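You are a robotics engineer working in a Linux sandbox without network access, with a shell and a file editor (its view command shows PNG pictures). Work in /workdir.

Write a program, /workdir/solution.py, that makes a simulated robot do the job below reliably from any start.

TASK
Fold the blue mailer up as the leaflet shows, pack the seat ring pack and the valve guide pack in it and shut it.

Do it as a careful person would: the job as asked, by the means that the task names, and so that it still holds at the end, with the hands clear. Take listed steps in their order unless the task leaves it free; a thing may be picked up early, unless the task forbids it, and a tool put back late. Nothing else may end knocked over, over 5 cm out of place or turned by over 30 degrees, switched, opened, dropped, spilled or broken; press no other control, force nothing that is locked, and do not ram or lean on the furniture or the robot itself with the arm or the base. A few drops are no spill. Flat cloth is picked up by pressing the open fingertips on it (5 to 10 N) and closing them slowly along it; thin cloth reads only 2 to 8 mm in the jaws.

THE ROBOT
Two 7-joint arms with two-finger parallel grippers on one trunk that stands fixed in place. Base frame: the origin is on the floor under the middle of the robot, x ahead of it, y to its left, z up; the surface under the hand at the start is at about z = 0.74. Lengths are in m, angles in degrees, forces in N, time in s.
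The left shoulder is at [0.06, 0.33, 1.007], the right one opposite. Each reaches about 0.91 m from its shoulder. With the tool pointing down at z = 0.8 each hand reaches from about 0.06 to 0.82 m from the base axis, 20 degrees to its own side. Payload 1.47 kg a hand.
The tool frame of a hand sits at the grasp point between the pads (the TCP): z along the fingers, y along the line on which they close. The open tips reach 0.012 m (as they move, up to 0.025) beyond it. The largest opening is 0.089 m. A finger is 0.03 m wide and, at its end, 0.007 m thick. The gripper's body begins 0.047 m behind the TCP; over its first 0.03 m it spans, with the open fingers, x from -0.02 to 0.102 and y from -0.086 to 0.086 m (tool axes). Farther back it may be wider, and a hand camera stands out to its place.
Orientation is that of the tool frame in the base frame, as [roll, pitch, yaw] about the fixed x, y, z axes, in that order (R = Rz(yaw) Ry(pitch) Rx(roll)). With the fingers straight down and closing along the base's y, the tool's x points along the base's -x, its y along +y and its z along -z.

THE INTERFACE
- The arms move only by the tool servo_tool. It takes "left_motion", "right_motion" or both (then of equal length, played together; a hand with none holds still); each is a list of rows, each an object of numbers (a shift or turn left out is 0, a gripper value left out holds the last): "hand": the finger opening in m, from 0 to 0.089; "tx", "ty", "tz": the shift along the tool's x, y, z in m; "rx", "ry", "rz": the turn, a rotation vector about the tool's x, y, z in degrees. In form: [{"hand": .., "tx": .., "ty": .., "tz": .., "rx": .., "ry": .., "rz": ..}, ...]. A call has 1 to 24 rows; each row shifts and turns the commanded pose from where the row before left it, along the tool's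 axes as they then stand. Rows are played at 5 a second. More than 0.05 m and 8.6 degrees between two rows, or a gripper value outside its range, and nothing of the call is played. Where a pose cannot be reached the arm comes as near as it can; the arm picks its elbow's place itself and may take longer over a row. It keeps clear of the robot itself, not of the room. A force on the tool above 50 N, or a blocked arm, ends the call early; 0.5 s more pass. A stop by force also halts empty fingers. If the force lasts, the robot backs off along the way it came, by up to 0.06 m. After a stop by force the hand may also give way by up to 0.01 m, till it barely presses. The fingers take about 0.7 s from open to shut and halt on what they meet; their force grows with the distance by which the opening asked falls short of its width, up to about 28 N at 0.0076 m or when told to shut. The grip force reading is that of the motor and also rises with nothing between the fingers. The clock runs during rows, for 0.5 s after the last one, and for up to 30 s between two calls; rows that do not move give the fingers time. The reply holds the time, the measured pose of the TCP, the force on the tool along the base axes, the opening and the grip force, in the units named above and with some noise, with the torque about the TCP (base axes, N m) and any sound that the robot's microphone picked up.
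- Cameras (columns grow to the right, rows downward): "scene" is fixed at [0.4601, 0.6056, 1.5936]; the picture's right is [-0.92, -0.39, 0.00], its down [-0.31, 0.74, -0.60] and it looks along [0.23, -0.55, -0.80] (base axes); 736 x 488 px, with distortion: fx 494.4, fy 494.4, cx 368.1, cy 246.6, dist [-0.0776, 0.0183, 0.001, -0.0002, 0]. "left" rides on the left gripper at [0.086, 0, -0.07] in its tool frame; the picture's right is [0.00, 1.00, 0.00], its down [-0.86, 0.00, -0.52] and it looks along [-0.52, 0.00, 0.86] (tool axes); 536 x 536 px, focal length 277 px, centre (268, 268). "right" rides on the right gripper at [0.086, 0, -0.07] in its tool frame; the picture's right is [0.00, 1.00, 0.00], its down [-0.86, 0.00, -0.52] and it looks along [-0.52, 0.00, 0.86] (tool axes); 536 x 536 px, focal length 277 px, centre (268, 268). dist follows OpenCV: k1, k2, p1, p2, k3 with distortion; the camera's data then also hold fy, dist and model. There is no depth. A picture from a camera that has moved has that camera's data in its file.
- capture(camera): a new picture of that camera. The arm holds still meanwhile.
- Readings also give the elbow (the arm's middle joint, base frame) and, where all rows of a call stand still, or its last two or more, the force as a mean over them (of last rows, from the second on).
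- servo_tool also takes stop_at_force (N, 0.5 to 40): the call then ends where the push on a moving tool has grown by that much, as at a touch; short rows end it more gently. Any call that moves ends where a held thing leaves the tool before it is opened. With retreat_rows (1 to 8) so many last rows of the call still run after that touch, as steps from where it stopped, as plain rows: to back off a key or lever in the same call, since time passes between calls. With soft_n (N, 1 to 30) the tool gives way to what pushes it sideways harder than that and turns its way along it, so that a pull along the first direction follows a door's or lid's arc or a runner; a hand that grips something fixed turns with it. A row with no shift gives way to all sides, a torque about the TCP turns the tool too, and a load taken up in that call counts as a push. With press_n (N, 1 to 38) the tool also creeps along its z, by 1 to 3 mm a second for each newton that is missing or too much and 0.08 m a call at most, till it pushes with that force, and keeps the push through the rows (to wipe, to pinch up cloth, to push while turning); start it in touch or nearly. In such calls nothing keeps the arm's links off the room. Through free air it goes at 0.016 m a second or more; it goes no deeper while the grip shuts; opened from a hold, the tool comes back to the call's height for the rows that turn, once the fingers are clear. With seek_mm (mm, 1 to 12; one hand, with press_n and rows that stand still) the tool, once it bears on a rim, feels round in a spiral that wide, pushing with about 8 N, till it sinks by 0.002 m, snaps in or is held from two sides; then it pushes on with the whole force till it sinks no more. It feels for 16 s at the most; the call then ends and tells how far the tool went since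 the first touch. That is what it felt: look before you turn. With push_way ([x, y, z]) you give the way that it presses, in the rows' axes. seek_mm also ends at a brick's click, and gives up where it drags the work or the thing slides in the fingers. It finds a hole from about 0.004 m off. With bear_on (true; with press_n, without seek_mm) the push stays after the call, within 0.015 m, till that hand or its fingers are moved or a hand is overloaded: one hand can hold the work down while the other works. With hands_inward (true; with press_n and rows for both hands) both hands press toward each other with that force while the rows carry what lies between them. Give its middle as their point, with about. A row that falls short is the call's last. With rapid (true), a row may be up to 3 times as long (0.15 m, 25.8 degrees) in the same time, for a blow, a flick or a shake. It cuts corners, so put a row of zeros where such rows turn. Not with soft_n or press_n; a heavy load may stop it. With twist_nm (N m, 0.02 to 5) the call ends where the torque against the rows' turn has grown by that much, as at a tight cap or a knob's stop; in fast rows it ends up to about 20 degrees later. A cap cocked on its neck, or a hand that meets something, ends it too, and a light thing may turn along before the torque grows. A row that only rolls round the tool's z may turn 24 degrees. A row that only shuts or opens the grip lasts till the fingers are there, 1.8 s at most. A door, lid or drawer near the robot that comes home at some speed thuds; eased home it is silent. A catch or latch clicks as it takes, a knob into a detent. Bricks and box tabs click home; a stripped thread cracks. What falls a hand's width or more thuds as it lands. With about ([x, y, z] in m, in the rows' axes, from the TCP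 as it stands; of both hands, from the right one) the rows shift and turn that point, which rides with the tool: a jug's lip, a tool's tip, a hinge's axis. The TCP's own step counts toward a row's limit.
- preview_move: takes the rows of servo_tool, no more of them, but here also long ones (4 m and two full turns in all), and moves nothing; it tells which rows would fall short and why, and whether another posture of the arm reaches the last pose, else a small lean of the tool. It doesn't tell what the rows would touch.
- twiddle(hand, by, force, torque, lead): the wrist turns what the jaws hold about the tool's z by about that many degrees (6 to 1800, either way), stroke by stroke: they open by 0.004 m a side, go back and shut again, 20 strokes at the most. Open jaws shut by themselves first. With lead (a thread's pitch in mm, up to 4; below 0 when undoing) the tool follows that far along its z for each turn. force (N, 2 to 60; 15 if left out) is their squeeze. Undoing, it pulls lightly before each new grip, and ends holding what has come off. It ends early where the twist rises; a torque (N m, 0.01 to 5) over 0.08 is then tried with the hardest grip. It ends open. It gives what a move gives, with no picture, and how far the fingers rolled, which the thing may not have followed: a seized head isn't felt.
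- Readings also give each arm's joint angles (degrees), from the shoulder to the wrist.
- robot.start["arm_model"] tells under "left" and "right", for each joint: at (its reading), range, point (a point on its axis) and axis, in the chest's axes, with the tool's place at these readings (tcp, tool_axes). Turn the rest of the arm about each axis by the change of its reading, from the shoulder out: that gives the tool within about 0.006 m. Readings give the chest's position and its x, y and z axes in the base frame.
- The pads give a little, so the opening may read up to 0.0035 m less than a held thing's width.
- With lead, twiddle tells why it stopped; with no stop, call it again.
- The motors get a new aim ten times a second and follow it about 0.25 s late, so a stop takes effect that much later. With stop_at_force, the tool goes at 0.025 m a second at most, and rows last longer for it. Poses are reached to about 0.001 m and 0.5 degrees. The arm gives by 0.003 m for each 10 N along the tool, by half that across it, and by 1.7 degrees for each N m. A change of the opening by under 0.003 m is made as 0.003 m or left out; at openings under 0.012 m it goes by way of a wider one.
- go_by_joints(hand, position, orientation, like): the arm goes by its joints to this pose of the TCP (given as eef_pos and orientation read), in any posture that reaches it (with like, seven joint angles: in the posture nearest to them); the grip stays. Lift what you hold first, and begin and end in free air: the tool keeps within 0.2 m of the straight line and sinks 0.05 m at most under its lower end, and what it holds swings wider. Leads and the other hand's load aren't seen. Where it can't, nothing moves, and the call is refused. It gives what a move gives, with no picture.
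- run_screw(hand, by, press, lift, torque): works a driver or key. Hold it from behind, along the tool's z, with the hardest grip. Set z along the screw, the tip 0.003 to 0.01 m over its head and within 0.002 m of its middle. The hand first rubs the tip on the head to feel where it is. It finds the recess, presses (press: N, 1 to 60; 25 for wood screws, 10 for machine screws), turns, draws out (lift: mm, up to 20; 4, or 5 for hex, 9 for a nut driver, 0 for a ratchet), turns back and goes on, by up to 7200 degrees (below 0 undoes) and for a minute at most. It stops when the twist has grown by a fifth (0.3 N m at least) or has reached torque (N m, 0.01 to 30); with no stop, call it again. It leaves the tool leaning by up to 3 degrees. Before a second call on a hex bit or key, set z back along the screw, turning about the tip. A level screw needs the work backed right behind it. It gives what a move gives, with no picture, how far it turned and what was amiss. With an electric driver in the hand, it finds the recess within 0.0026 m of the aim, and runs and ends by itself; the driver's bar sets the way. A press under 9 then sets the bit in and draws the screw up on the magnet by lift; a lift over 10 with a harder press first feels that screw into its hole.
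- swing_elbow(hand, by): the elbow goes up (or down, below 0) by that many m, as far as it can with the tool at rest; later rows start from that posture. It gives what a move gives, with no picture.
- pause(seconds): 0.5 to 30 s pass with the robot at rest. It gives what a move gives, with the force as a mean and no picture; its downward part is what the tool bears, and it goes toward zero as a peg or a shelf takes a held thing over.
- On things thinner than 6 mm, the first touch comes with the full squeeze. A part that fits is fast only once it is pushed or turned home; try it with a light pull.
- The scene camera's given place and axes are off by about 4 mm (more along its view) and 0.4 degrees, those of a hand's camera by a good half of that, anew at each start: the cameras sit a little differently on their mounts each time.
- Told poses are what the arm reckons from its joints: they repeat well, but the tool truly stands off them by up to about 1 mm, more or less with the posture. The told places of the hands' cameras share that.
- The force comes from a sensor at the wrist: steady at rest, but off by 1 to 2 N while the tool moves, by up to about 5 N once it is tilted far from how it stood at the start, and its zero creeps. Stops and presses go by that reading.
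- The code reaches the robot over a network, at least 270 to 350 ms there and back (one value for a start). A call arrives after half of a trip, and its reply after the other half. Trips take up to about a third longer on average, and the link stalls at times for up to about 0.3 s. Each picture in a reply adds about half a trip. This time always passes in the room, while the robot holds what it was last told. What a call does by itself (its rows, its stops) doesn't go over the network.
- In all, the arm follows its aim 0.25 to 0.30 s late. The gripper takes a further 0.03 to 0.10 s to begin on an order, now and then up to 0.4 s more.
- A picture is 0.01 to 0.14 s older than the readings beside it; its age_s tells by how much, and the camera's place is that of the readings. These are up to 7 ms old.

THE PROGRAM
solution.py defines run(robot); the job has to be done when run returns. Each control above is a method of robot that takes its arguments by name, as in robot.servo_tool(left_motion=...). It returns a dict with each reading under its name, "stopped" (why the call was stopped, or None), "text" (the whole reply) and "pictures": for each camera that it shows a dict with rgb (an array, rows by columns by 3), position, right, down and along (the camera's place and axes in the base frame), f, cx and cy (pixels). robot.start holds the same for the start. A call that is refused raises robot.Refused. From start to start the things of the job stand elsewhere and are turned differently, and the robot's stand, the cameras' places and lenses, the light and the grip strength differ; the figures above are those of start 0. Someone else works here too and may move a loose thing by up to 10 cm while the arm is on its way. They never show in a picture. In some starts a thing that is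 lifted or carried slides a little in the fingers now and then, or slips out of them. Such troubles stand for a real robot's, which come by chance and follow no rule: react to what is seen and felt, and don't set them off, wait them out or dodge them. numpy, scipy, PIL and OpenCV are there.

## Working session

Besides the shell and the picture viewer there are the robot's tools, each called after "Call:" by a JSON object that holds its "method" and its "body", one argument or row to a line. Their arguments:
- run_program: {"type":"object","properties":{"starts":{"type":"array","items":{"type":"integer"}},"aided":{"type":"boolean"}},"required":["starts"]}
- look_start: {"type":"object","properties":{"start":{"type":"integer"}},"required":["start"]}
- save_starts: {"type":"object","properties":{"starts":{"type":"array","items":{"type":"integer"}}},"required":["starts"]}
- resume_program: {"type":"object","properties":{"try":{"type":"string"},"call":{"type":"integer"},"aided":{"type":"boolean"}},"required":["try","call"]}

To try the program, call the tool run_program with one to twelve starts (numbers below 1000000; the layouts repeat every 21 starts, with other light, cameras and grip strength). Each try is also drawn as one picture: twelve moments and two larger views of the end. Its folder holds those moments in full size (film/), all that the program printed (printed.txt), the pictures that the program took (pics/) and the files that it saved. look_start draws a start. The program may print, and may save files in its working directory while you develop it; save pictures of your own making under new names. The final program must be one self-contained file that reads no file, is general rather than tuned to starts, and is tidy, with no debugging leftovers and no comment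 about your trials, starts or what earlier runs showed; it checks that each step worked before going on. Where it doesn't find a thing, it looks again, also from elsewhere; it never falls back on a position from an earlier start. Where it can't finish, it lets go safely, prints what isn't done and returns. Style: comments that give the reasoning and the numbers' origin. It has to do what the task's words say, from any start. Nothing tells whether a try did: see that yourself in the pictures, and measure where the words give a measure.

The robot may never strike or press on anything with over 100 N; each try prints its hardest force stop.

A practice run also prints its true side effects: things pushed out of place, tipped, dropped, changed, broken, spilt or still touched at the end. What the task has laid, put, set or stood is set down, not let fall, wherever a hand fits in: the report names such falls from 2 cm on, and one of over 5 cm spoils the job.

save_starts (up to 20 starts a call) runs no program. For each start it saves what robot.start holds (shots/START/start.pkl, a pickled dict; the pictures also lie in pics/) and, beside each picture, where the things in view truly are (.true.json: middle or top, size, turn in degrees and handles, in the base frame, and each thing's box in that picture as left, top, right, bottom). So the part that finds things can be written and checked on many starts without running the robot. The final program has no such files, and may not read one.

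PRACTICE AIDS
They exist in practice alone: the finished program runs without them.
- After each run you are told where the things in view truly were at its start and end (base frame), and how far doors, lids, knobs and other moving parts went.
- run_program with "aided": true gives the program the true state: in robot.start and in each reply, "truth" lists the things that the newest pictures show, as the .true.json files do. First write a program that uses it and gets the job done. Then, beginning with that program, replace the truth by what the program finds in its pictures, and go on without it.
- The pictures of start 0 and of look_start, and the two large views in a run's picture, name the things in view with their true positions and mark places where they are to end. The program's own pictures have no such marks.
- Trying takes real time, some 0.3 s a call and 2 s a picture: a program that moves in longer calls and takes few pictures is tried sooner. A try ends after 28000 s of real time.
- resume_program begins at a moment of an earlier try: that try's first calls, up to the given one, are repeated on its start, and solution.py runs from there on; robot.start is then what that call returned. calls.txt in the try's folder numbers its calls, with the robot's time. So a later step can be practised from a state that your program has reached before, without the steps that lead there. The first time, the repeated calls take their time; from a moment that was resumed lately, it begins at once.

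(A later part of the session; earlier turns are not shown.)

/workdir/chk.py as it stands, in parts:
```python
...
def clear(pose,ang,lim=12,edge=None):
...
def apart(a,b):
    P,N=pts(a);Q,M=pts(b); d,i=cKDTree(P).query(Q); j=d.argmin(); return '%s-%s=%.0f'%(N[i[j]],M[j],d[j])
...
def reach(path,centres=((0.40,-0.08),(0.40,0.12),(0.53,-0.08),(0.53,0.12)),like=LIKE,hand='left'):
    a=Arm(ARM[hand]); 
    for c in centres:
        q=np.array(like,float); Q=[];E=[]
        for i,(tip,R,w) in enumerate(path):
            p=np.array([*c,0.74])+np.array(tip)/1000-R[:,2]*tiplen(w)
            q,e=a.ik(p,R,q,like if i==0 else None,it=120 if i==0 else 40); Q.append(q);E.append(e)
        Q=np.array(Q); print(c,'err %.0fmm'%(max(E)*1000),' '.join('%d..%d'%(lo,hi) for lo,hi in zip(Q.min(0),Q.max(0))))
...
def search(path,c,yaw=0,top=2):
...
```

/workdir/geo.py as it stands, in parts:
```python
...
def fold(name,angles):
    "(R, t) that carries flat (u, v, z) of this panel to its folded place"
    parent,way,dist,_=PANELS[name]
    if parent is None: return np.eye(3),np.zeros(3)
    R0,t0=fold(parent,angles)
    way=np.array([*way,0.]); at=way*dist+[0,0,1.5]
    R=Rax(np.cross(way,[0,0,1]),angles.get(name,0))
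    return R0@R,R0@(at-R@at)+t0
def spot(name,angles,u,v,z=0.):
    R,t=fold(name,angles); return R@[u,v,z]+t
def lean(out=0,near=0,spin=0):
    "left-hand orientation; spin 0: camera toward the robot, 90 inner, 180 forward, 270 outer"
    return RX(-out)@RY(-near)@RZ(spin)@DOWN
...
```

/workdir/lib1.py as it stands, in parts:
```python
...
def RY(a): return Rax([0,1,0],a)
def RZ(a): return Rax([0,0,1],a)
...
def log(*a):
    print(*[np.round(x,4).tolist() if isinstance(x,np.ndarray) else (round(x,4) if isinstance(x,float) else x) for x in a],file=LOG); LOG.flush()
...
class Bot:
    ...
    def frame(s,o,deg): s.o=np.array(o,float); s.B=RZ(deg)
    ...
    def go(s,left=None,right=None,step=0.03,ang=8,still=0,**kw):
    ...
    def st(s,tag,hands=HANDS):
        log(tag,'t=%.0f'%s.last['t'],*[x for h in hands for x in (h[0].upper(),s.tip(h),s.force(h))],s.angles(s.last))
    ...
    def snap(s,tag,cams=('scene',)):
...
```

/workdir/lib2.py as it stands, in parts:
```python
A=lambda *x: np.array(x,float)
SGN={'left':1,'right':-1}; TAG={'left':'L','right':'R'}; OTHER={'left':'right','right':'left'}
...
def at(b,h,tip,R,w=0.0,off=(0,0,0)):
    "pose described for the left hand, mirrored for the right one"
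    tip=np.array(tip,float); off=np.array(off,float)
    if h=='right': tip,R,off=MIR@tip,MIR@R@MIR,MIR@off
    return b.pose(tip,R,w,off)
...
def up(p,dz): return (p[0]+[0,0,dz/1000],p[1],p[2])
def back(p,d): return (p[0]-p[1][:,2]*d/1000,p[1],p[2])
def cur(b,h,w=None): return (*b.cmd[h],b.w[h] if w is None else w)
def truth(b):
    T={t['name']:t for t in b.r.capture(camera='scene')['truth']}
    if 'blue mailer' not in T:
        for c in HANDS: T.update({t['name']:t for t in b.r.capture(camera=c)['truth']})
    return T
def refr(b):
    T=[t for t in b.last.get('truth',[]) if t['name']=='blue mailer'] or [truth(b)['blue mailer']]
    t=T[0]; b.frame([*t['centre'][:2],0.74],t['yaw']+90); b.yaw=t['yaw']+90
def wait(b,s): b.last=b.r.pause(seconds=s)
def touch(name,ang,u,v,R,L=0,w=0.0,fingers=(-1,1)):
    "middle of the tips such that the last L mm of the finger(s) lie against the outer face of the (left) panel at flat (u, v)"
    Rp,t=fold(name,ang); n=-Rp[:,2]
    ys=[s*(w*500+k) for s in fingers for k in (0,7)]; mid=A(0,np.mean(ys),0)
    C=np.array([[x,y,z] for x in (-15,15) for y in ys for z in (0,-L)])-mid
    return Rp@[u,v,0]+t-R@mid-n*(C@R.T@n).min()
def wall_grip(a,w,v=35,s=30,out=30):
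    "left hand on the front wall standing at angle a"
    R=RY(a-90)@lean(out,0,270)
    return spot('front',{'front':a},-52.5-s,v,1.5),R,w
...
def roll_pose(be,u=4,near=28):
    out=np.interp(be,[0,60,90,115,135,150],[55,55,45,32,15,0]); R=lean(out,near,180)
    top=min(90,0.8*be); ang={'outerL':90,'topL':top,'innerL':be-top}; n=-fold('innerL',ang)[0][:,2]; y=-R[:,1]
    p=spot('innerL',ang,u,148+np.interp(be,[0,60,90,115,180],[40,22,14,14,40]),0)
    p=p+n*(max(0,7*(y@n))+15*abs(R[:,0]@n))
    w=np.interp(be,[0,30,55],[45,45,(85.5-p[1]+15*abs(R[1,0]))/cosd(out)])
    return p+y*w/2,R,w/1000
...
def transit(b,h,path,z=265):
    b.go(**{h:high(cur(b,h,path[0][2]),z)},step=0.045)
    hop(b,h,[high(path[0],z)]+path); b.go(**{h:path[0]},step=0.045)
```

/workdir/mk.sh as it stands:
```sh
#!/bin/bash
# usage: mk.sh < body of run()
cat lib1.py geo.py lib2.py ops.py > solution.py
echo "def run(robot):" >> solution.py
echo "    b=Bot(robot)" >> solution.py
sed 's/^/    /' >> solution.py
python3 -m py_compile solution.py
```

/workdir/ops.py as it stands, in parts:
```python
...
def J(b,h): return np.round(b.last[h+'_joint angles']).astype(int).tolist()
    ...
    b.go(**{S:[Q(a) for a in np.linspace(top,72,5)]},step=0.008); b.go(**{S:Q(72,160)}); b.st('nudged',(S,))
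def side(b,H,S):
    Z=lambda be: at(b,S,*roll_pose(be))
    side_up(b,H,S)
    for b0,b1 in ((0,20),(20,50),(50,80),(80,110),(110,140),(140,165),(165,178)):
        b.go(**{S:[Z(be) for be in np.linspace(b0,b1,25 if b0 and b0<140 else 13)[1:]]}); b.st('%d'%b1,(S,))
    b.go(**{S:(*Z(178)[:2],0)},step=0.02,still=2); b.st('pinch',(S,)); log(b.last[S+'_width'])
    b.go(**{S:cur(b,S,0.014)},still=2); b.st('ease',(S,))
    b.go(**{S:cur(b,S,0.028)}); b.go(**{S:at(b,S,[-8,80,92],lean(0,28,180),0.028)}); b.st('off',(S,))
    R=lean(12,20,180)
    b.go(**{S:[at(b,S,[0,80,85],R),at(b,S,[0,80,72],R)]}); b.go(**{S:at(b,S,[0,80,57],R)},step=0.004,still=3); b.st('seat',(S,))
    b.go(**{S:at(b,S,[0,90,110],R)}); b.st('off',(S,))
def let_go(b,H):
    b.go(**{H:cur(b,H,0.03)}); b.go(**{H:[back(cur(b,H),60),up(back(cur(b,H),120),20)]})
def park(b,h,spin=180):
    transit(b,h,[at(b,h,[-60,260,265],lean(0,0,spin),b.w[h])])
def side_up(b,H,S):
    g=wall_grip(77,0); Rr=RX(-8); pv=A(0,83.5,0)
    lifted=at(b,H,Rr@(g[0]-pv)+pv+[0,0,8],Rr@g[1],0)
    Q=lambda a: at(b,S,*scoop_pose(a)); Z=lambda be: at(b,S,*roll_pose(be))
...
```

```bash
cd /workdir; cat runs/027_start0/log.txt | grep -v snap | cut -c1-170
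```

```text
90 t=233 L [4.5, 108.9, 87.4] [0.4, 1.4, -0.9] base=[-1, 0, 2]/-90/0 LIW=5 FW=88 LWT=6 LOW=85 LDW=2 LFE=91 LBE=88 RWT=1 BW=79
20 t=236 L [4.8, 93.2, 83.3] [0.3, 2.0, -0.5] base=[-1, 0, 2]/-90/0 LIW=8 LWT=10 FW=88 LOW=90 LFE=91 LBE=90 LDW=2 RWT=1 BW=79
50 t=242 L [4.6, 79.3, 69.7] [-0.3, 2.0, 1.2] base=[-1, 0, 2]/-90/0 LWT=34 LIW=13 FW=88 LOW=90 LFE=91 LBE=90 LDW=1 RWT=1 BW=79 D=1
80 t=248 L [4.6, 76.2, 57.8] [0.4, 0.9, 1.5] base=[-1, 0, 2]/-90/0 LWT=63 LIW=12 LOW=90 LFE=91 FW=88 LBE=90 LDW=1 BW=80 RWT=1 D=1
110 t=254 L [4.5, 75.8, 53.0] [-0.3, 1.5, 3.1] base=[-1, 0, 2]/-90/0 LWT=83 LOW=89 LIW=18 LFE=91 FW=88 LBE=93 LDW=1 BW=82 D=1 RWT=1
140 t=260 L [4.1, 72.0, 41.9] [-0.7, 0.8, 2.3] base=[-1, 0, 2]/-90/0 LWT=89 LIW=48 LOW=90 LFE=91 LBE=93 FW=88 LDW=1 BW=83 D=1 RWT=1
165 t=264 L [5.1, 75.6, 26.9] [-0.5, 0.8, -0.1] base=[0, 0, 2]/-90/1 LWT=89 LIW=75 LOW=89 LFE=89 LBE=89 FW=88 LDW=1 BW=84 D=1 RWT=1
   ! stopped in row 6 (left hand): the held thing left the tool; the commanded pose is now the measured one
178 t=267 L [4.7, 77.4, 23.0] [-0.1, 0.7, -0.2] base=[-1, 0, 2]/-90/0 LIW=94 LOW=89 LWT=76 LFE=89 LBE=89 FW=88 LDW=1 BW=83 RWT=1
pinch t=269 L [5.1, 80.2, 22.7] [0.3, 1.0, 4.2] base=[0, 0, 2]/-90/0 LIW=107 LOW=90 LWT=73 LFE=90 LBE=90 FW=88 LDW=1 BW=83 RWT=1
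0.0092
   sync left [0.8519, 1.2564, 2.8012] 0.2668
ease t=271 L [5.0, 80.7, 22.7] [-0.1, 0.2, -0.5] base=[0, 0, 2]/-90/0 LIW=103 LOW=90 LWT=76 LFE=90 LBE=89 FW=88 LDW=1 BW=83 RWT=1
   sync left [-1.318, -1.4, -2.5825] 0.2236
off t=274 L [-9.4, 78.6, 89.4] [0.4, 0.6, -0.7] base=[0, 0, 2]/-90/0 FW=88 LWT=76 LIW=103 LFE=90 LOW=90 LDW=1 LBE=89 BW=83 RWT=1
   ! heard: click, click
seat t=278 L [1.0, 78.7, 66.5] [-3.1, 1.5, 18.3] base=[0, 0, 2]/-90/0 LWT=81 FW=88 LIW=98 LOW=90 LFE=90 LDW=1 LBE=90 BW=87 RWT=1
off t=279 L [0.6, 91.5, 109.5] [0.1, 0.9, -1.4] base=[-1, 0, 2]/-90/0 FW=88 LDW=1 LWT=81 LIW=98 LOW=90 LFE=89 LBE=89 BW=88 RWT=1
hop left [15.0, -14.0, -0.0, 129.0, 34.0, 54.0, 84.0] margin 41 dq 3 5.8s
gripped t=298 L [-57.0, 35.2, 31.3] [-0.4, 0.4, -0.7] R [-56.1, -94.4, 155.2] [-1.3, 0.0, 0.3] base=[-1, 0, 9]/-90/7 LFE=89 FW=88 LWT=81 LIW=98 LOW=90 LBE=89 RDW=1 BW=88 
0.0029
moved t=300 L [-54.6, 35.3, 31.0] [0.2, 0.5, -0.2] R [-56.2, -94.4, 155.3] [-1.4, 0.0, 0.0] base=[0, 0, 5]/-90/3 LFE=89 FW=88 LWT=81 LIW=98 LOW=90 LBE=89 BW=88 RDW=1 LDW=
hop right [4.0, 22.0, 0.0, 93.0, 57.0, 73.0, -18.0] margin 47 dq 1 3.3s
back ear t=313 R [26.3, -58.2, 22.6] [-3.6, 0.5, 0.3] base=[0, 1, 6]/-90/4 RBE=157 LFE=89 FW=89 LWT=81 LIW=98 LOW=90 RWT=1 BW=88 RDW=1 LBE=89
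[14, 33, 12, 113, 83, 29, -47]
dwelt t=322 R [26.6, -58.7, 22.5] [-3.5, 0.7, -0.1] base=[0, 1, 6]/-90/4 RBE=157 LFE=89 FW=89 LWT=81 LIW=98 LOW=90 RWT=1 BW=88 RDW=1 LBE=89
off t=325 R [18.5, -137.9, 56.3] [-2.4, 0.7, -0.2] base=[0, 0, 5]/-90/4 LFE=89 FW=89 LWT=81 LIW=98 LOW=90 RWT=1 RIW=1 RDW=1 RBE=94 LBE=89
front ear t=333 R [-25.8, -58.4, 22.3] [-2.2, -0.7, 0.3] base=[-1, 0, 5]/-90/4 RFE=153 LFE=89 FW=89 RBE=94 LWT=81 LIW=98 LOW=90 RWT=1 LBE=89 RIW=1 BW=88
[8, 32, 14, 118, 78, 42, -48]
dwelt t=342 R [-25.6, -58.5, 22.3] [-2.2, 0.0, 0.7] base=[-1, 0, 5]/-90/4 RFE=152 LFE=89 FW=89 RBE=94 LWT=81 LIW=98 LOW=90 RWT=1 LBE=89 RIW=1 BW=88
off t=345 R [-38.6, -134.4, 57.6] [-2.7, 0.4, 0.2] base=[0, 0, 5]/-90/4 LFE=89 FW=89 LWT=81 LIW=98 LOW=90 RWT=1 RFE=91 RIW=1 LBE=89 RBE=94 RDW=1
90 t=356 R [4.1, -108.2, 88.3] [-2.7, 0.8, 0.0] base=[0, 1, 2]/-90/1 RIW=5 LFE=89 FW=89 RWT=5 LWT=81 LIW=98 LOW=90 RDW=1 ROW=85 RFE=90 RBE=93 LBE=89
20 t=359 R [4.2, -93.4, 83.7] [-2.5, 0.0, 0.7] base=[0, 1, 2]/-90/1 RIW=8 RWT=9 LFE=89 FW=89 LWT=81 LIW=98 RDW=1 LOW=90 ROW=90 RFE=90 RBE=93 LBE=89
50 t=365 R [3.6, -78.2, 69.6] [-2.0, 0.5, 2.7] base=[0, 1, 2]/-90/0 RWT=34 RIW=13 LFE=89 FW=88 ROW=90 RFE=90 LWT=81 LIW=98 RBE=93 LOW=90 RDW=1 LBE=89
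80 t=371 R [3.3, -75.7, 57.7] [-2.2, 1.9, 2.6] base=[-1, 1, 2]/-90/0 RWT=64 RIW=11 ROW=89 LFE=89 RFE=90 FW=88 RBE=93 LWT=81 LIW=98 LOW=90 RDW=1 LBE=89
110 t=377 R [3.6, -75.9, 51.4] [-0.9, 0.9, 2.8] base=[0, 1, 2]/-90/0 RWT=96 ROW=87 RIW=9 RFE=90 LFE=89 FW=88 RBE=93 LWT=81 LIW=98 LOW=90 RDW=1 LBE=89
140 t=383 R [3.2, -72.1, 41.4] [-0.4, 2.9, 1.0] base=[-1, 0, 2]/-90/0 RWT=98 RIW=40 ROW=88 RFE=90 LFE=89 RBE=90 FW=88 LWT=81 LIW=98 LOW=90 RDW=1 LBE=89
165 t=386 R [3.8, -74.5, 29.4] [-0.9, 2.6, 5.3] base=[-1, 0, 1]/-90/0 RWT=98 RIW=62 ROW=89 RFE=90 RBE=90 LFE=89 FW=88 LWT=81 LIW=98 LOW=90 RDW=1 LBE=89
178 t=390 R [4.2, -75.8, 29.3] [-2.8, 3.1, 15.5] base=[-1, 0, 1]/-90/0 RWT=89 RIW=76 ROW=89 RFE=89 RBE=89 LFE=89 FW=88 LWT=81 LIW=98 LOW=90 RDW=1 LBE=89
pinch t=391 R [4.4, -76.2, 29.3] [-2.2, 3.1, 16.2] base=[-1, 0, 1]/-90/0 RWT=87 RIW=79 ROW=89 RFE=89 RBE=89 LFE=89 FW=88 LWT=81 LIW=98 LOW=90 RDW=1 LBE=89
0.0193
ease t=393 R [4.5, -76.3, 29.5] [0.6, 1.6, 0.2] base=[0, 1, 2]/-90/0 RWT=81 RIW=87 ROW=89 RFE=89 RBE=89 LFE=89 FW=88 LWT=81 LIW=98 LOW=90 RDW=1 LBE=89
off t=396 R [-8.1, -80.1, 92.2] [0.3, 1.8, -0.3] base=[0, 1, 2]/-90/0 LFE=89 FW=88 RIW=46 LWT=81 LIW=98 LOW=90 RDW=1 RWT=58 RFE=89 LBE=89 ROW=52 RBE=89
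seat t=400 R [0.1, -79.5, 65.4] [-3.7, -1.9, 15.0] base=[-1, 1, 2]/-90/0 RIW=53 LFE=89 FW=88 RWT=67 RFE=90 LWT=81 LIW=98 ROW=50 RDW=1 LOW=90 RBE=90 LBE=89
off t=401 R [-0.4, -89.5, 110.1] [0.1, 1.0, -0.1] base=[-1, 0, 2]/-90/0 LFE=89 FW=88 LWT=81 LIW=98 RDW=1 RIW=46 LOW=90 RWT=58 LBE=89 RFE=89 ROW=49 RBE=90
```

```bash
cd /workdir; python3 - <<'E'
s=open('ops.py').read()
i=s.index('def side(b'); j=s.index('def let_go')
s=s[:i]+'''def side(b,H,S):
    Z=lambda be: at(b,S,*roll_pose(be))
    side_up(b,H,S)
    for b0,b1 in ((0,20),(20,50),(50,80),(80,110),(110,140)):
        b.go(**{S:[Z(be) for be in np.linspace(b0,b1,25 if b0 and b0<100 else 13)[1:]]}); b.st('%d'%b1,(S,))
    side_end(b,H,S)
def side_end(b,H,S):
    R=lean(0,28,180)
    P=lambda w,z: at(b,S,[4,85.5-w/2,z],R,w/1000)
    b.go(**{S:[P(33,36),P(34,24)]},step=0.003); b.st('down',(S,))
    b.go(**{S:[P(w,24+(34-w)*0.15) for w in (30.5,27,23.5,20,16.5,13)]},still=1); b.st('13',(S,)); log(b.last[S+'_width'])
    b.go(**{S:(*P(9.5,27)[:2],0)},step=0.02,still=2); b.st('pinch',(S,)); log(b.last[S+'_width'])
    b.go(**{S:cur(b,S,0.028)},still=2); b.st('open',(S,))
    b.go(**{S:at(b,S,[-8,80,92],R,0.028)}); b.st('off',(S,))
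    R=lean(12,20,180)
    b.go(**{S:[at(b,S,[0,80,85],R),at(b,S,[0,80,72],R)]}); b.go(**{S:at(b,S,[0,80,57],R)},step=0.004,still=3); b.st('seat',(S,))
    b.go(**{S:at(b,S,[0,90,110],R)}); b.st('off',(S,))
'''+s[j:]
open('ops.py','w').write(s)
E
grep -n "" runs/027_start0/calls.txt | awk 'NR>=115 && NR<=130' | cut -c1-100
./mk.sh <<'E'
b.frame([0.55,0.058,0.74],0); b.w['left']=0; b.cmd['left']=at(b,'left',*wall_grip(88,0))[:2]
S='right'; Z=lambda be: at(b,S,*roll_pose(be))
b.st('at',(S,))
b.go(**{S:[Z(be) for be in np.linspace(110,140,13)[1:]]}); b.st('140',(S,))
side_end(b,'left','right')
b.go(right=at(b,'right',[0,200,200],lean(20,0,180)))
let_go(b,'left'); b.go(left=at(b,'left',[-40,220,200],lean(20,0,270)))
b.snap('done',('scene','left','right'))
E
```

```text
115:115 346.5 s servo_tool
116:116 348.4 s servo_tool
117:117 350.1 s servo_tool
118:118 352.5 s servo_tool
119:119 356.0 s servo_tool
120:120 359.3 s servo_tool
121:121 365.1 s servo_tool
122:122 370.8 s servo_tool
123:123 376.7 s servo_tool
124:124 382.9 s servo_tool
125:125 386.1 s servo_tool
126:126 389.8 s servo_tool
127:127 391.2 s servo_tool
128:128 393.1 s servo_tool
129:129 394.4 s servo_tool
130:130 395.9 s servo_tool
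```

Call:
{"method": "resume_program", "body": {
  "try": "runs/027_start0",
  "call": 123,
  "aided": true
}}

```text
start 0: the program ran to its end; ended at 404 s after 16 calls; force stops 0; side effects: none; picture: runs/028_start0/film.png
truly, at the start (base frame, m): blue mailer middle [0.588, 0.089, 0.741], turned -86.0 degrees; seat ring pack middle [0.588, 0.367, 0.748], turned -5.0 degrees; blue mailer inside top [0.592, 0.089, 0.743], turned -86.0 degrees; valve guide pack middle [0.574, -0.251, 0.748], turned -126.0 degrees; blue mailer right front ear middle [0.515, -0.02, 0.741], turned to -0.0 degrees (shut 90.0, open 0.0); blue mailer right inner wall middle [0.6, -0.088, 0.741], turned to 0.0 degrees (shut 90.0, open 0.0); blue mailer right wall top middle [0.598, -0.056, 0.741], turned to 0.0 degrees (shut 90.0, open 0.0); blue mailer right outer wall middle [0.595, -0.024, 0.741], turned to -0.0 degrees (shut 90.0, open 0.0); blue mailer front wall middle [0.507, 0.083, 0.741], turned to 0.0 degrees (shut 90.0, open 0.0); blue mailer left front ear middle [0.501, 0.186, 0.741], turned to -0.0 degrees (shut 90.0, open 0.0); blue mailer right back ear middle [0.675, -0.009, 0.741], turned to 0.0 degrees (shut 90.0, open 0.0); blue mailer left wall top middle [0.578, 0.233, 0.741], turned to 0.0 degrees (shut 90.0, open 0.0); blue mailer left inner wall middle [0.576, 0.265, 0.741], turned to 0.0 degrees (shut 90.0, open 0.0); blue mailer left outer wall middle [0.58, 0.201, 0.741], turned to -0.0 degrees (shut 90.0, open 0.0); blue mailer back wall middle [0.669, 0.094, 0.741], turned to -0.0 degrees (shut 90.0, open 0.0); blue mailer right lid wing middle [0.756, 0.007, 0.741], turned to 0.0 degrees (shut 90.0, open 0.0)
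truly, at the end (base frame, m): blue mailer middle [0.548, 0.059, 0.741], turned -90.0 degrees; seat ring pack middle [0.588, 0.367, 0.748], turned -5.0 degrees; blue mailer inside top [0.552, 0.059, 0.743], turned -90.0 degrees; valve guide pack middle [0.574, -0.251, 0.748], turned -126.0 degrees; blue mailer right lid wing middle [0.601, -0.034, 0.851], turned to 1.1 degrees (shut 90.0, open 0.0); blue mailer left lid wing middle [0.601, 0.152, 0.851], turned to 1.2 degrees (shut 90.0, open 0.0); blue mailer right wall top middle [0.548, -0.022, 0.8], turned to 80.8 degrees (shut 90.0, open 0.0); blue mailer tuck flap middle [0.602, 0.059, 0.927], turned to -0.0 degrees (shut 90.0, open 0.0); blue mailer left wall top middle [0.548, 0.139, 0.8], turned to 81.1 degrees (shut 90.0, open 0.0); blue mailer right outer wall middle [0.548, -0.025, 0.771], turned to 89.6 degrees (shut 90.0, open 0.0); blue mailer right inner wall middle [0.548, -0.018, 0.772], turned to 98.4 degrees (shut 90.0, open 0.0); blue mailer right back ear middle [0.578, -0.021, 0.769], turned to 89.5 degrees (shut 90.0, open 0.0); blue mailer lid middle [0.602, 0.059, 0.85], turned to 0.5 degrees (shut 90.0, open 0.0); blue mailer left front ear middle [0.518, 0.139, 0.769], turned to 89.5 degrees (shut 90.0, open 0.0); blue mailer left outer wall middle [0.548, 0.142, 0.771], turned to 89.6 degrees (shut 90.0, open 0.0); blue mailer left inner wall middle [0.548, 0.135, 0.772], turned to 98.1 degrees (shut 90.0, open 0.0)
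truly, parts that move: blue mailer right front ear turns from 90 (shut) to 0 (open) degrees: -0 at the start, -0.1 to 152.8 on the way, 89.5 at the end; blue mailer right inner wall turns from 90 (shut) to 0 (open) degrees: 0 at the start, 0 to 110.1 on the way, 98.4 at the end; blue mailer right wall top turns from 90 (shut) to 0 (open) degrees: 0 at the start, 0 to 98.4 on the way, 80.8 at the end; blue mailer right outer wall turns from 90 (shut) to 0 (open) degrees: -0 at the start, -0 to 90.5 on the way, 89.6 at the end; blue mailer front wall turns from 90 (shut) to 0 (open) degrees: 0 at the start, 0 to 89 on the way, 89 at the end; blue mailer left front ear turns from 90 (shut) to 0 (open) degrees: -0 at the start, -0 to 91.2 on the way, 89.5 at the end; blue mailer right back ear turns from 90 (shut) to 0 (open) degrees: 0 at the start, -0.9 to 157 on the way, 89.5 at the end; blue mailer left wall top turns from 90 (shut) to 0 (open) degrees: 0 at the start, 0 to 89.3 on the way, 81.1 at the end
```

```bash
cd /workdir; cat runs/028_start0/log.txt | grep -v snap | cut -c1-130
```

```text
at t=377 R [2.5, -76.0, 51.2] [-0.9, 0.9, 2.8] base=[-1, 1, 2]/-90/0 RWT=96 ROW=87 RIW=9 RFE=90 LFE=89 FW=88 RBE=93 LWT=81 LIW=98 
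140 t=380 R [4.1, -71.2, 42.1] [-0.2, 2.2, 2.5] base=[-2, 0, 2]/-90/0 RWT=98 RIW=36 ROW=89 RFE=90 LFE=89 RBE=92 FW=88 LWT=81 LIW=9
down t=382 R [4.1, -68.8, 23.5] [0.2, 2.6, 1.0] base=[-2, 0, 2]/-90/0 RIW=52 RWT=98 ROW=89 RFE=90 RBE=90 LFE=89 FW=88 LWT=81 LIW=9
13 t=385 R [4.6, -78.8, 26.8] [0.3, 3.5, -2.2] base=[-1, 0, 3]/-90/1 RWT=71 RIW=104 ROW=90 RFE=89 RBE=89 LFE=89 FW=88 LWT=81 LIW=9
0.0128
pinch t=386 R [4.2, -80.8, 27.1] [1.7, 3.5, 1.4] base=[-2, 0, 3]/-90/1 RWT=70 RIW=110 ROW=90 RFE=90 RBE=90 LFE=89 FW=89 LWT=81 LIW
0.0092
open t=388 R [3.9, -80.8, 26.2] [0.5, 1.9, -0.9] base=[-1, 1, 3]/-90/1 RWT=79 RIW=100 ROW=90 RFE=90 RBE=90 LFE=89 FW=89 LWT=81 LIW
off t=390 R [-8.5, -81.0, 90.8] [0.3, 1.9, -0.9] base=[-1, 1, 3]/-90/1 LFE=90 FW=89 RWT=79 LWT=81 LIW=98 LOW=90 RDW=1 RIW=100 ROW=
   ! heard: click, click
seat t=394 R [1.4, -79.2, 66.5] [-2.2, -0.1, 14.9] base=[-2, 1, 2]/-90/0 RWT=81 LFE=89 FW=88 RIW=98 ROW=90 RFE=90 LWT=81 RDW=1 LIW
off t=395 R [-0.1, -90.7, 109.0] [-0.3, 1.3, -0.4] base=[-1, 1, 2]/-90/1 LFE=89 FW=89 RDW=1 LWT=81 LIW=98 LOW=90 RWT=81 LBE=90 RIW
   sync left [-1.5, 1.3379, -0.0998] 0.2714
```

View /workdir/runs/028_start0/snaps.png

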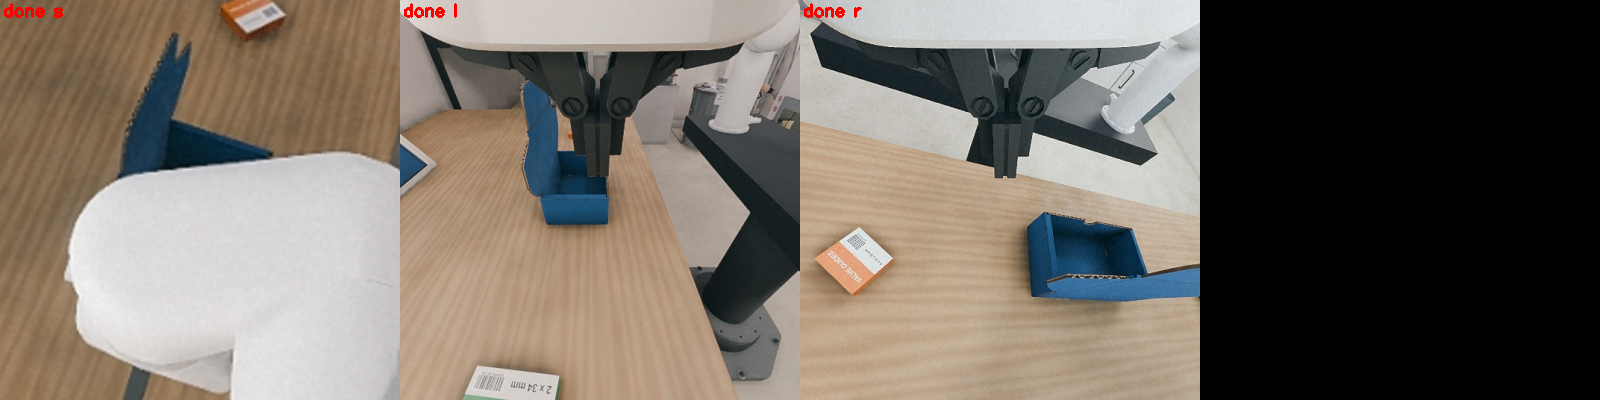

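```bash
cd /workdir; python3 - <<'E'
import json,glob
for s in (0,3,7):
    d=json.load(open(glob.glob(f'shots/{s}/pics/*scene.true.json')[0]))
    d=d if isinstance(d,list) else d.get('things',d.get('truth'))
    for t in d:
        if 'pack' in t['name'] or t['name'] in('blue mailer','blue mailer inside'): print(s,t)
E
cat > t2.py <<'E'
exec(open('chk.py').read()); exec(open('lib2.py').read())
TRAY={'front':89,'back':89}
for s in 'LR': TRAY.update({'fear'+s:90,'bear'+s:90,'outer'+s:90,'top'+s:81,'inner'+s:98})
E
cat > t3.py <<'E'
exec(open('t2.py').read())
for near in (8,12,16):
  for v,w in ((15,.046),(15,.054),(20,.054)):
    print(near,v,w,clear((A(2,v,10),lean(0,near,0),w),TRAY,lim=14))
path=[(A(0,15,z),lean(0,12,0),.05) for z in (10,150)]
for hand in ('left',):
    reach(path,centres=((0.5,-0.1),(0.5,0.0),(0.5,0.13),(0.56,-0.1),(0.56,0.13)))
E
python3 t3.py
```

```text
0 {'name': 'blue mailer', 'centre': [0.588, 0.089, 0.741], 'size': [0.166, 0.105, 0.003], 'yaw': -86.0, 'tilt': 0, 'foot_top_z': [0.74, 0.743], 'box': [367, 255, 441, 337]}
0 {'name': 'seat ring pack', 'centre': [0.588, 0.367, 0.748], 'size': [0.08, 0.042, 0.016], 'yaw': -5.0, 'tilt': 0, 'foot_top_z': [0.74, 0.756], 'box': [322, 397, 375, 443]}
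0 {'name': 'blue mailer inside', 'top': [0.592, 0.089, 0.743], 'size': [0.122, 0.078], 'yaw': -86.0}
0 {'name': 'valve guide pack', 'centre': [0.574, -0.251, 0.748], 'size': [0.056, 0.05, 0.017], 'yaw': -126.0, 'tilt': 0, 'foot_top_z': [0.74, 0.757], 'box': [444, 170, 476, 196]}
3 {'name': 'blue mailer', 'centre': [0.578, 0.183, 0.741], 'size': [0.166, 0.105, 0.003], 'yaw': -120.0, 'tilt': 0, 'foot_top_z': [0.74, 0.743], 'box': [289, 248, 358, 298]}
3 {'name': 'seat ring pack', 'centre': [0.569, 0.422, 0.748], 'size': [0.08, 0.042, 0.016], 'yaw': -152.0, 'tilt': 0, 'foot_top_z': [0.74, 0.756], 'box': [286, 206, 321, 228]}
3 {'name': 'blue mailer inside', 'top': [0.582, 0.181, 0.743], 'size': [0.122, 0.078], 'yaw': -120.0}
3 {'name': 'valve guide pack', 'centre': [0.559, -0.172, 0.748], 'size': [0.056, 0.05, 0.017], 'yaw': 140.0, 'tilt': 0, 'foot_top_z': [0.74, 0.757], 'box': [333, 370, 374, 405]}
7 {'name': 'blue mailer', 'centre': [0.541, 0.053, 0.741], 'size': [0.166, 0.105, 0.003], 'yaw': -70.0, 'tilt': 0, 'foot_top_z': [0.74, 0.743], 'box': [352, 246, 413, 304]}
7 {'name': 'seat ring pack', 'centre': [0.558, 0.325, 0.748], 'size': [0.08, 0.042, 0.016], 'yaw': -87.0, 'tilt': 0, 'foot_top_z': [0.74, 0.756], 'box': [285, 331, 326, 372]}
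7 {'name': 'blue mailer inside', 'top': [0.545, 0.054, 0.743], 'size': [0.122, 0.078], 'yaw': -70.0}
7 {'name': 'valve guide pack', 'centre': [0.49, -0.277, 0.748], 'size': [0.056, 0.05, 0.017], 'yaw': 11.0, 'tilt': 0, 'foot_top_z': [0.74, 0.757], 'box': [454, 193, 480, 212]}
8 15 0.046 lid/dark=4 base/tip=5 topL/fin62=8 innerL/fin56=8 table/tip=8 tuck/dark=10 outerL/fin62=10
8 15 0.054 lid/dark=4 innerL/fin56=4 base/tip=5 topL/fin56=5 table/tip=8 tuck/dark=10 outerL/fin62=10 topL/body=13 innerL/body=14
8 20 0.054 topL/fin56=2 innerL/fin56=3 lid/dark=4 base/tip=5 outerL/fin56=7 table/tip=8 tuck/dark=10 fearL/fin48=11 topL/body=12 innerL/body=13
12 15 0.046 base/tip=4 topL/fin62=6 table/tip=7 innerL/fin56=7 outerL/fin62=9 topL/body=12 innerL/body=12 lid/dark=12 front/body=13
12 15 0.054 innerL/fin56=3 base/tip=4 topL/fin56=5 table/tip=7 outerL/fin62=9 topL/body=11 innerL/body=11 fearL/fin56=11 lid/dark=12 front/body=12
12 20 0.054 topL/fin56=0 innerL/fin56=2 base/tip=4 outerL/fin56=6 table/tip=7 topL/body=8 fearL/fin48=9 innerL/body=10 lid/dark=12 front/body=12 outerL/body=13
16 15 0.046 base/tip=3 topL/fin62=4 innerL/fin62=5 table/tip=6 outerL/fin62=6 front/body=9 topL/body=9 innerL/body=10 fearL/fin62=11
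16 15 0.054 base/tip=3 innerL/fin56=3 topL/fin62=4 table/tip=6 outerL/fin62=6 front/body=8 innerL/body=9 topL/body=9 fearL/fin56=9 outerL/body=14 fearL/body=14
16 20 0.054 topL/fin56=0 innerL/fin56=0 base/tip=3 outerL/fin56=5 topL/body=6 table/tip=6 fearL/fin56=6 innerL/body=7 front/body=8 outerL/body=10 fearL/body=12
(0.5, -0.1) err 0mm 45..47 22..35 -1..0 99..104 -14..-11 32..50 -126..-122
(0.5, 0.0) err 0mm 37..39 9..25 -2..1 117..121 -15..-10 23..44 -134..-128
(0.5, 0.13) err 0mm 23..26 -2..16 -3..0 132..137 -14..-7 15..39 -149..-143
(0.56, -0.1) err 0mm 42..43 30..42 -1..0 87..92 -11..-9 36..53 -132..-129
(0.56, 0.13) err 0mm 21..23 7..23 -2..0 120..125 -10..-6 19..40 -153..-149
```

```bash
cd /workdir; cat >> ops.py <<'E'
def pack_in(b,H,name,w0,v):
    t=truth(b)[name]; o,B=b.o.copy(),b.B.copy()
    spin=(SGN[H]*t['yaw']-20)%180+20
    c=B.T@(A(*t['centre'])-o)*1000*[1,SGN[H],0]
    R=lambda s: RZ(s)@lean(0,12,0); wo=w0+0.03
    yb=SGN[H]*np.degrees(np.arctan2(B[1,0],B[0,0])); spin-=yb
    P=lambda z,w: at(b,H,c+[0,0,z],R(spin),w)
    carry=[at(b,H,c+[0,0,110],R(s),w0) for s in np.linspace(spin,min(spin,30),4)]+[at(b,H,[2,v,110],R(0),w0)]
    transit(b,H,[P(60,wo),P(7,wo)]+carry)
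    b.go(**{H:P(7,wo)},step=0.015); b.go(**{H:P(7,w0+0.006)}); b.go(**{H:cur(b,H,w0-0.006)},still=2); b.st('grip',(H,)); log(b.last[H+'_width'],b.last[H+'_gripper_force'])
    W=lambda p:(p[0],p[1],w0-0.006)
    b.go(**{H:W(P(30,w0))},still=3); b.st('lift',(H,)); log(J(b,H))
    b.go(**{H:[W(p) for p in carry]}); b.st('over',(H,)); log(J(b,H))
    b.go(**{H:W(at(b,H,[2,v,25],R(0),w0))},step=0.02); b.go(**{H:W(at(b,H,[2,v,11],R(0),w0))},step=0.005,still=1); b.st('down',(H,))
    b.go(**{H:cur(b,H,w0+0.005)},still=1); b.go(**{H:up(cur(b,H),60)},step=0.02); b.st('up',(H,))
def shove(b,H):
    R=lean(0,12,0)
    b.go(**{H:at(b,H,[2,0,70],R,0)}); b.go(**{H:[at(b,H,[2,-22,50],R),at(b,H,[2,-22,11],R)]},step=0.015)
    b.go(**{H:at(b,H,[2,11,11],R)},step=0.008,still=1); b.st('shoved',(H,))
    b.go(**{H:[at(b,H,[2,5,14],R),at(b,H,[2,5,110],R)]})
def top_grip(w,z=145,v=25,out=20,a=89):
    R=RY(90-a)@lean(out,0,270)
    return spot('lid',{'back':a},110.5+z-59.5,v,1.5),R,w
def wing_pose(e,gap=0):
    R=lean(np.interp(e,[0,60],[65,58]),np.interp(e,[0,45,120],[0,10,5]),180); ang={'back':89,'wingL':e}
    return touch('wingL',ang,175,np.interp(e,[0,40,110,155],[104,104,102,104]),R,np.interp(e,[0,40],[14,0]))-fold('wingL',ang)[0][:,2]*gap,R,0.
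E
cat > t3.py <<'E'
exec(open('t2.py').read()); exec(open('ops.py').read())
hold=mir(top_grip(0.003))
print(clear(hold,TRAY))
for e in (0,30,60,90,120,140,155):
    p=wing_pose(e); print(e,p[0].round(),clear(p,{**TRAY,'wingL':e},lim=12),apart(p,hold))
reach([wing_pose(e) for e in range(0,156,15)],centres=((0.5,-0.1),(0.5,0.13),(0.56,-0.1),(0.56,0.13)),like=[20,20,0,90,0,70,-60])
for out in (20,45):
  path=[]
  for ph in range(0,116,15):
    ang={**TRAY,'tuck':ph,'lid':-10*ph/115}; Rp,t=fold('tuck',ang); R0,_=fold('tuck',TRAY)
    path.append((Rp@A(211.5+18,25,1.5)+t,Rp@R0.T@lean(out,0,270),0.003))
  print(out,clear(path[-1],{**ang,'wingL':90,'wingR':90},lim=30))
  for c in ((0.5,-0.1),(0.5,0.13),(0.56,0.0)): print(c,search(path,c))
E
python3 t3.py
```

```text
lid/fin18=0 lid/tip=0 tuck/fin38=0 tuck/tip=0 tuck/body=0
0 [ 71. 104. 124.] wingL/fin18=0 wingL/tip=0 tip-tip=114
30 [ 53. 108. 124.] wingL/tip=0 wingL/fin18=5 tip-tip=116
60 [ 34. 100. 124.] wingL/tip=0 wingL/fin18=10 tip-tip=109
90 [ 24.  79. 125.] wingL/tip=0 tip-tip=90
120 [ 23.  66. 125.] wingL/tip=0 tip-tip=78
140 [ 23.  57. 125.] wingL/tip=0 wingL/fin18=10 tip-tip=69
155 [ 27.  50. 124.] wingL/tip=0 wingL/fin18=7 lid/tip=12 tip-tip=61
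(0.5, -0.1) err 0mm 5..13 17..29 8..13 110..124 79..91 42..59 -51..-44
(0.5, 0.13) err 0mm -12..-5 13..30 -4..0 107..128 63..69 66..82 -55..-49
(0.56, -0.1) err 0mm 1..8 25..38 12..16 96..112 72..83 42..59 -45..-37
(0.56, 0.13) err 0mm -16..-10 22..39 2..4 93..115 60..67 65..81 -49..-43
20 tuck/fin38=0 tuck/tip=0 lid/tip=9 wingL/fin56=14 wingL/body=15 lid/fin18=24 wingL/tip=25 topL/body=30
(0.5, -0.1) m 22(j2) j3=-8 j5 -12..46 j6 -44..54 j7 110..150 || m 20(j6) j3=-39 j5 34..43 j6 -74..60 j7 96..104
(0.5, 0.13) m -4(j5) j3=21 j5 19..178 j6 2..87 j7 -98..91 || m -5(j5) j3=-11 j5 25..180 j6 0..88 j7 -89..86
(0.56, 0.0) m  9(j6) j3=16 j5 0..23 j6 -85..56 j7 103..112 || m  2(j6) j3=-10 j5 10..32 j6 -92..60 j7 77..98
45 tuck/fin38=0 tuck/tip=0 wingL/fin62=0 lid/tip=3 wingL/body=7 lid/fin18=14 wingL/tip=22 tuck/body=26
(0.5, -0.1) m  6(j5) j3=32 j5 45..168 j6 1..72 j7 -97..85 || m  4(j5) j3=3 j5 57..170 j6 15..74 j7 -89..78
(0.5, 0.13) m 31(j4) j3=27 j5 46..130 j6 41..79 j7 -89..65 || m 30(j4) j3=-6 j5 53..133 j6 40..87 j7 -83..61
(0.56, 0.0) m 27(j5) j3=27 j5 41..148 j6 16..68 j7 -96..79 || m 23(j5) j3=0 j5 54..152 j6 26..75 j7 -85..73
```

```bash
cd /workdir; python3 - <<'E'
s=open('ops.py').read()
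s=s.replace("def top_grip(w,z=145,v=25,out=20,a=89)","def top_grip(w,z=147,v=12,out=35,a=89)")
s+='''def hold_lid(b,H):
    g=lambda w: at(b,H,*top_grip(w))
    transit(b,H,[back(g(0.04),90),g(0.04)]+[at(b,H,*tuck_grip(ph)) for ph in (0,40,80,115)],z=300)
    b.go(**{H:g(0.04)},step=0.02); b.go(**{H:g(0)},still=2); b.st('lid held',(H,)); log(b.last[H+'_width'],J(b,H))
def wing(b,S):
    Q=lambda e,gap=0: at(b,S,*wing_pose(e,gap))
    p=Q(0,12)
    transit(b,S,[back(p,70)]+[Q(e) for e in (0,90,155)],z=200)
    b.go(**{S:p})
    b.go(**{S:[Q(e) for e in np.linspace(0,153,20)]},step=0.01,still=1); b.st('wing',(S,)); log(J(b,S))
    wait(b,8); b.st('dwelt',(S,))
    b.go(**{S:[Q(e) for e in range(145,69,-15)]+[back(Q(70),70)]},step=0.015); b.st('off',(S,))
def tuck_grip(ph,w=0.0):
    ang={'back':89,'tuck':ph,'lid':-8*ph/115}; Rp,t=fold('tuck',ang); R0,_=fold('tuck',{'back':90})
    return Rp@A(211.5+22,12,1.5)+t,Rp@R0.T@lean(35,0,270),w
def pin(b,S):
    R=lean(45,10,180); P=lambda z: at(b,S,[-25,85,z],R)
    transit(b,S,[back(P(75),60),P(62)],z=200)
    b.go(**{S:P(75)}); b.go(**{S:P(62)},step=0.004,still=2); b.st('pinned',(S,))
def bend_tuck(b,H):
    G=lambda ph,w=0.0: at(b,H,*tuck_grip(ph,w))
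    b.go(**{H:cur(b,H,0.02)}); b.go(**{H:G(0,0.02)}); b.go(**{H:G(0)},still=1)
    b.go(**{H:[G(ph) for ph in np.linspace(0,112,20)]},still=1); b.st('tuck'); log(J(b,H))
    wait(b,6)
    b.go(**{H:[G(ph) for ph in np.linspace(112,70,7)]}); b.st('tuck back')
    b.go(**{H:G(70,0.025)},still=1); b.go(**{H:back(G(70,0.025),70)}); b.st('tuck off')
def straddle(th,near,r1,w=None,ph=None,v=15):
    R=lean(0,near,270); ang={'back':89,'lid':th,'tuck':ph or 0}
    p=spot('lid',ang,211.5-r1,v,0); y=R[:,1]*(-1 if R[0,1]>0 else 1)
    if w is None:
        Rp,t=fold('tuck',ang); n=Rp[:,2]; w=(spot('tuck',ang,230,v,0)-p)@n/(y@n)
    return p+y*w/2,R,w/1000
def close(b,H):
    Q=lambda *a,**k: at(b,H,*straddle(*a,**k))
    first=Q(-8,0,22,88)
    transit(b,H,[up(first,60),first,Q(52,-10,25,88),Q(55,20,28,ph=112)],z=265)
    b.go(**{H:first},step=0.02)
    b.go(**{H:[Q(th,-10*th/52,22+3*th/52,88) for th in np.linspace(0,52,14)]},step=0.01); b.st('52'); b.snap('52',(OTHER[H],'scene'))
    b.go(**{H:[Q(52,-10,25,ph=66)]},step=0.006); b.st('66')
    b.go(**{H:[Q(52+3*f,-10+30*f,25+3*f,ph=66+48*f) for f in np.linspace(0,1,12)[1:]]},still=1); b.st('114'); b.snap('114',(OTHER[H],'scene'))
    b.go(**{H:[Q(th,20+(th-55)*0.7,28,ph=114) for th in np.linspace(55,68,6)[1:]]},still=1); b.st('68'); b.snap('68',(OTHER[H],))
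    b.go(**{H:[Q(68,15,28,48),Q(68,0,28,60)]},step=0.008); b.st('free')
    b.go(**{H:[Q(th,0,28-10*(th-68)/22,60) for th in np.linspace(68,88,8)[1:]]},still=1); b.st('88')
    b.go(**{H:up(Q(91,0,18,60),-3)},step=0.002,still=2); b.st('home'); b.snap('home',(OTHER[H],))
    b.go(**{H:up(cur(b,H),20)},step=0.004); b.st('up'); b.go(**{H:up(cur(b,H),100)}); b.st('up')
'''
open('ops.py','w').write(s)
E
cat > t3.py <<'E'
exec(open('t2.py').read()); exec(open('ops.py').read())
T={**TRAY,'wingL':90,'wingR':90}
pinp=mir((A(-25,85,62),lean(45,10,180),0))
print(clear(pinp,T))
print(clear(tuck_grip(112),{**T,'tuck':112,'lid':-8}),apart(tuck_grip(112),pinp))
for a,k,ph in (((0,0,22,88),{},66),((52,-10,25,88),{},66),((52,-10,25),dict(ph=66),66),((53.5,5,26.5),dict(ph=90),90),((55,20,28),dict(ph=114),114),((68,29,28),dict(ph=114),114),((68,15,28,48),{},105),((68,0,28,60),{},105),((90,0,18,60),{},90)):
    p=straddle(*a,**k); y=p[1][:,1]*(-1 if p[1][0,1]>0 else 1); ang={**T,'lid':a[0],'tuck':ph}
    print(a,p[0].round(),round(p[2],3),'d=%.0f'%np.linalg.norm(p[0]+y*p[2]*500-spot('lid',ang,211.5,15,1.5)),clear(p,ang,lim=9),apart(p,pinp))
E
python3 t3.py
./mk.sh <<'E'
refr(b)
pack_in(b,'left','seat ring pack',0.042,15); shove(b,'left'); b.snap('seat',('left',)); park(b,'left',270)
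pack_in(b,'right','valve guide pack',0.050,15); b.go(right=up(cur(b,'right'),60)); b.snap('valve',('right',))
refr(b)
park(b,'right'); hold_lid(b,'left'); wing(b,'right'); b.snap('w1',('scene',))
b.go(left=cur(b,'left',0.03)); b.go(left=back(cur(b,'left'),130)); park(b,'left')
refr(b); hold_lid(b,'right'); wing(b,'left'); b.snap('w2',('scene',))
pin(b,'left'); bend_tuck(b,'right'); b.snap('tuck',('scene',))
close(b,'right')
b.go(left=back(cur(b,'left'),100)); wait(b,10); b.st('end'); b.snap('end',('scene','left'))
E
```

```text
topR/tip=0 outerR/tip=1 innerR/tip=4 fearR/tip=5
tuck/tip=0 tuck/fin38=0 wingL/body=2 lid/tip=9 wingL/fin62=9 body-tip=104
(0, 0, 22, 88) [ 12.  15. 138.] 0.088 d=90 lid/tip=0 lid/fin18=0 tuck/fin18=1 tuck/tip=3 body-body=87
(52, -10, 25, 88) [-48.  15. 116.] 0.088 d=66 lid/tip=0 dark-body=70
(52, -10, 25) [-24.  15. 112.] 0.039 d=20 lid/tip=0 tuck/tip=0 dark-body=78
(53.5, 5, 26.5) [-24.  15. 104.] 0.038 d=24 tuck/tip=0 lid/tip=0 dark-body=73
(55, 20, 28) [-20.  15.  98.] 0.033 d=27 tuck/tip=0 lid/tip=0 dark-body=60
(68, 29, 28) [-27.  15.  82.] 0.031 d=25 lid/tip=0 tuck/tip=0 tuck/fin18=8 dark-body=51
(68, 15, 28, 48) [-36.  15.  83.] 0.048 d=30 lid/tip=0 dark-body=55
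(68, 0, 28, 60) [-43.  15.  89.] 0.06 d=35 lid/tip=0 dark-body=62
(90, 0, 18, 60) [-59.  15.  62.] 0.06 d=42 lid/tip=0 dark-body=47
```

```bash
cd /workdir; sed -i 's/z=147,v=12,out=35/z=147,v=5,out=32/; s/A(211.5+22,12,1.5)+t,Rp@R0.T@lean(35,0,270)/A(211.5+26,5,1.5)+t,Rp@R0.T@lean(32,0,270)/; s/Q(52+3\*f,-10+30\*f,25+3\*f/Q(52+3*f,-10+30*f,30+3*f/; s/Q(52,-10,25,ph=66)/Q(52,-10,30,ph=66)/; s/22+3\*th\/52,88/22+8*th\/52,88/; s/(th-55)\*0.7,28,ph=114/(th-55)*0.7,33,ph=114/; s/Q(68,15,28,48),Q(68,0,28,60)/Q(68,15,33,52),Q(68,0,33,64)/; s/Q(th,0,28-10\*(th-68)\/22,60)/Q(th,0,33-13*(th-68)\/22,64)/; s/Q(91,0,18,60)/Q(91,0,20,64)/' ops.py; python3 t3.py | sed -n 2p
./mk.sh <<'E'
refr(b)
pack_in(b,'left','seat ring pack',0.042,15); shove(b,'left'); b.snap('seat',('left',)); park(b,'left',270)
pack_in(b,'right','valve guide pack',0.050,15); b.go(right=up(cur(b,'right'),60)); b.snap('valve',('right',))
refr(b)
park(b,'right'); hold_lid(b,'left'); wing(b,'right'); b.snap('w1',('scene',))
b.go(left=cur(b,'left',0.03)); b.go(left=back(cur(b,'left'),130)); park(b,'left')
refr(b); hold_lid(b,'right'); wing(b,'left'); b.snap('w2',('scene',))
pin(b,'left'); bend_tuck(b,'right'); b.snap('tuck',('scene',))
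close(b,'right')
b.go(left=back(cur(b,'left'),100)); wait(b,10); b.st('end'); b.snap('end',('scene','left'))
E
tail -2 runs/028_start0/calls.txt
```

```text
tuck/fin38=0 tuck/tip=0 wingL/body=3 body-tip=92
138 403.1 s capture
139 403.5 s capture
```

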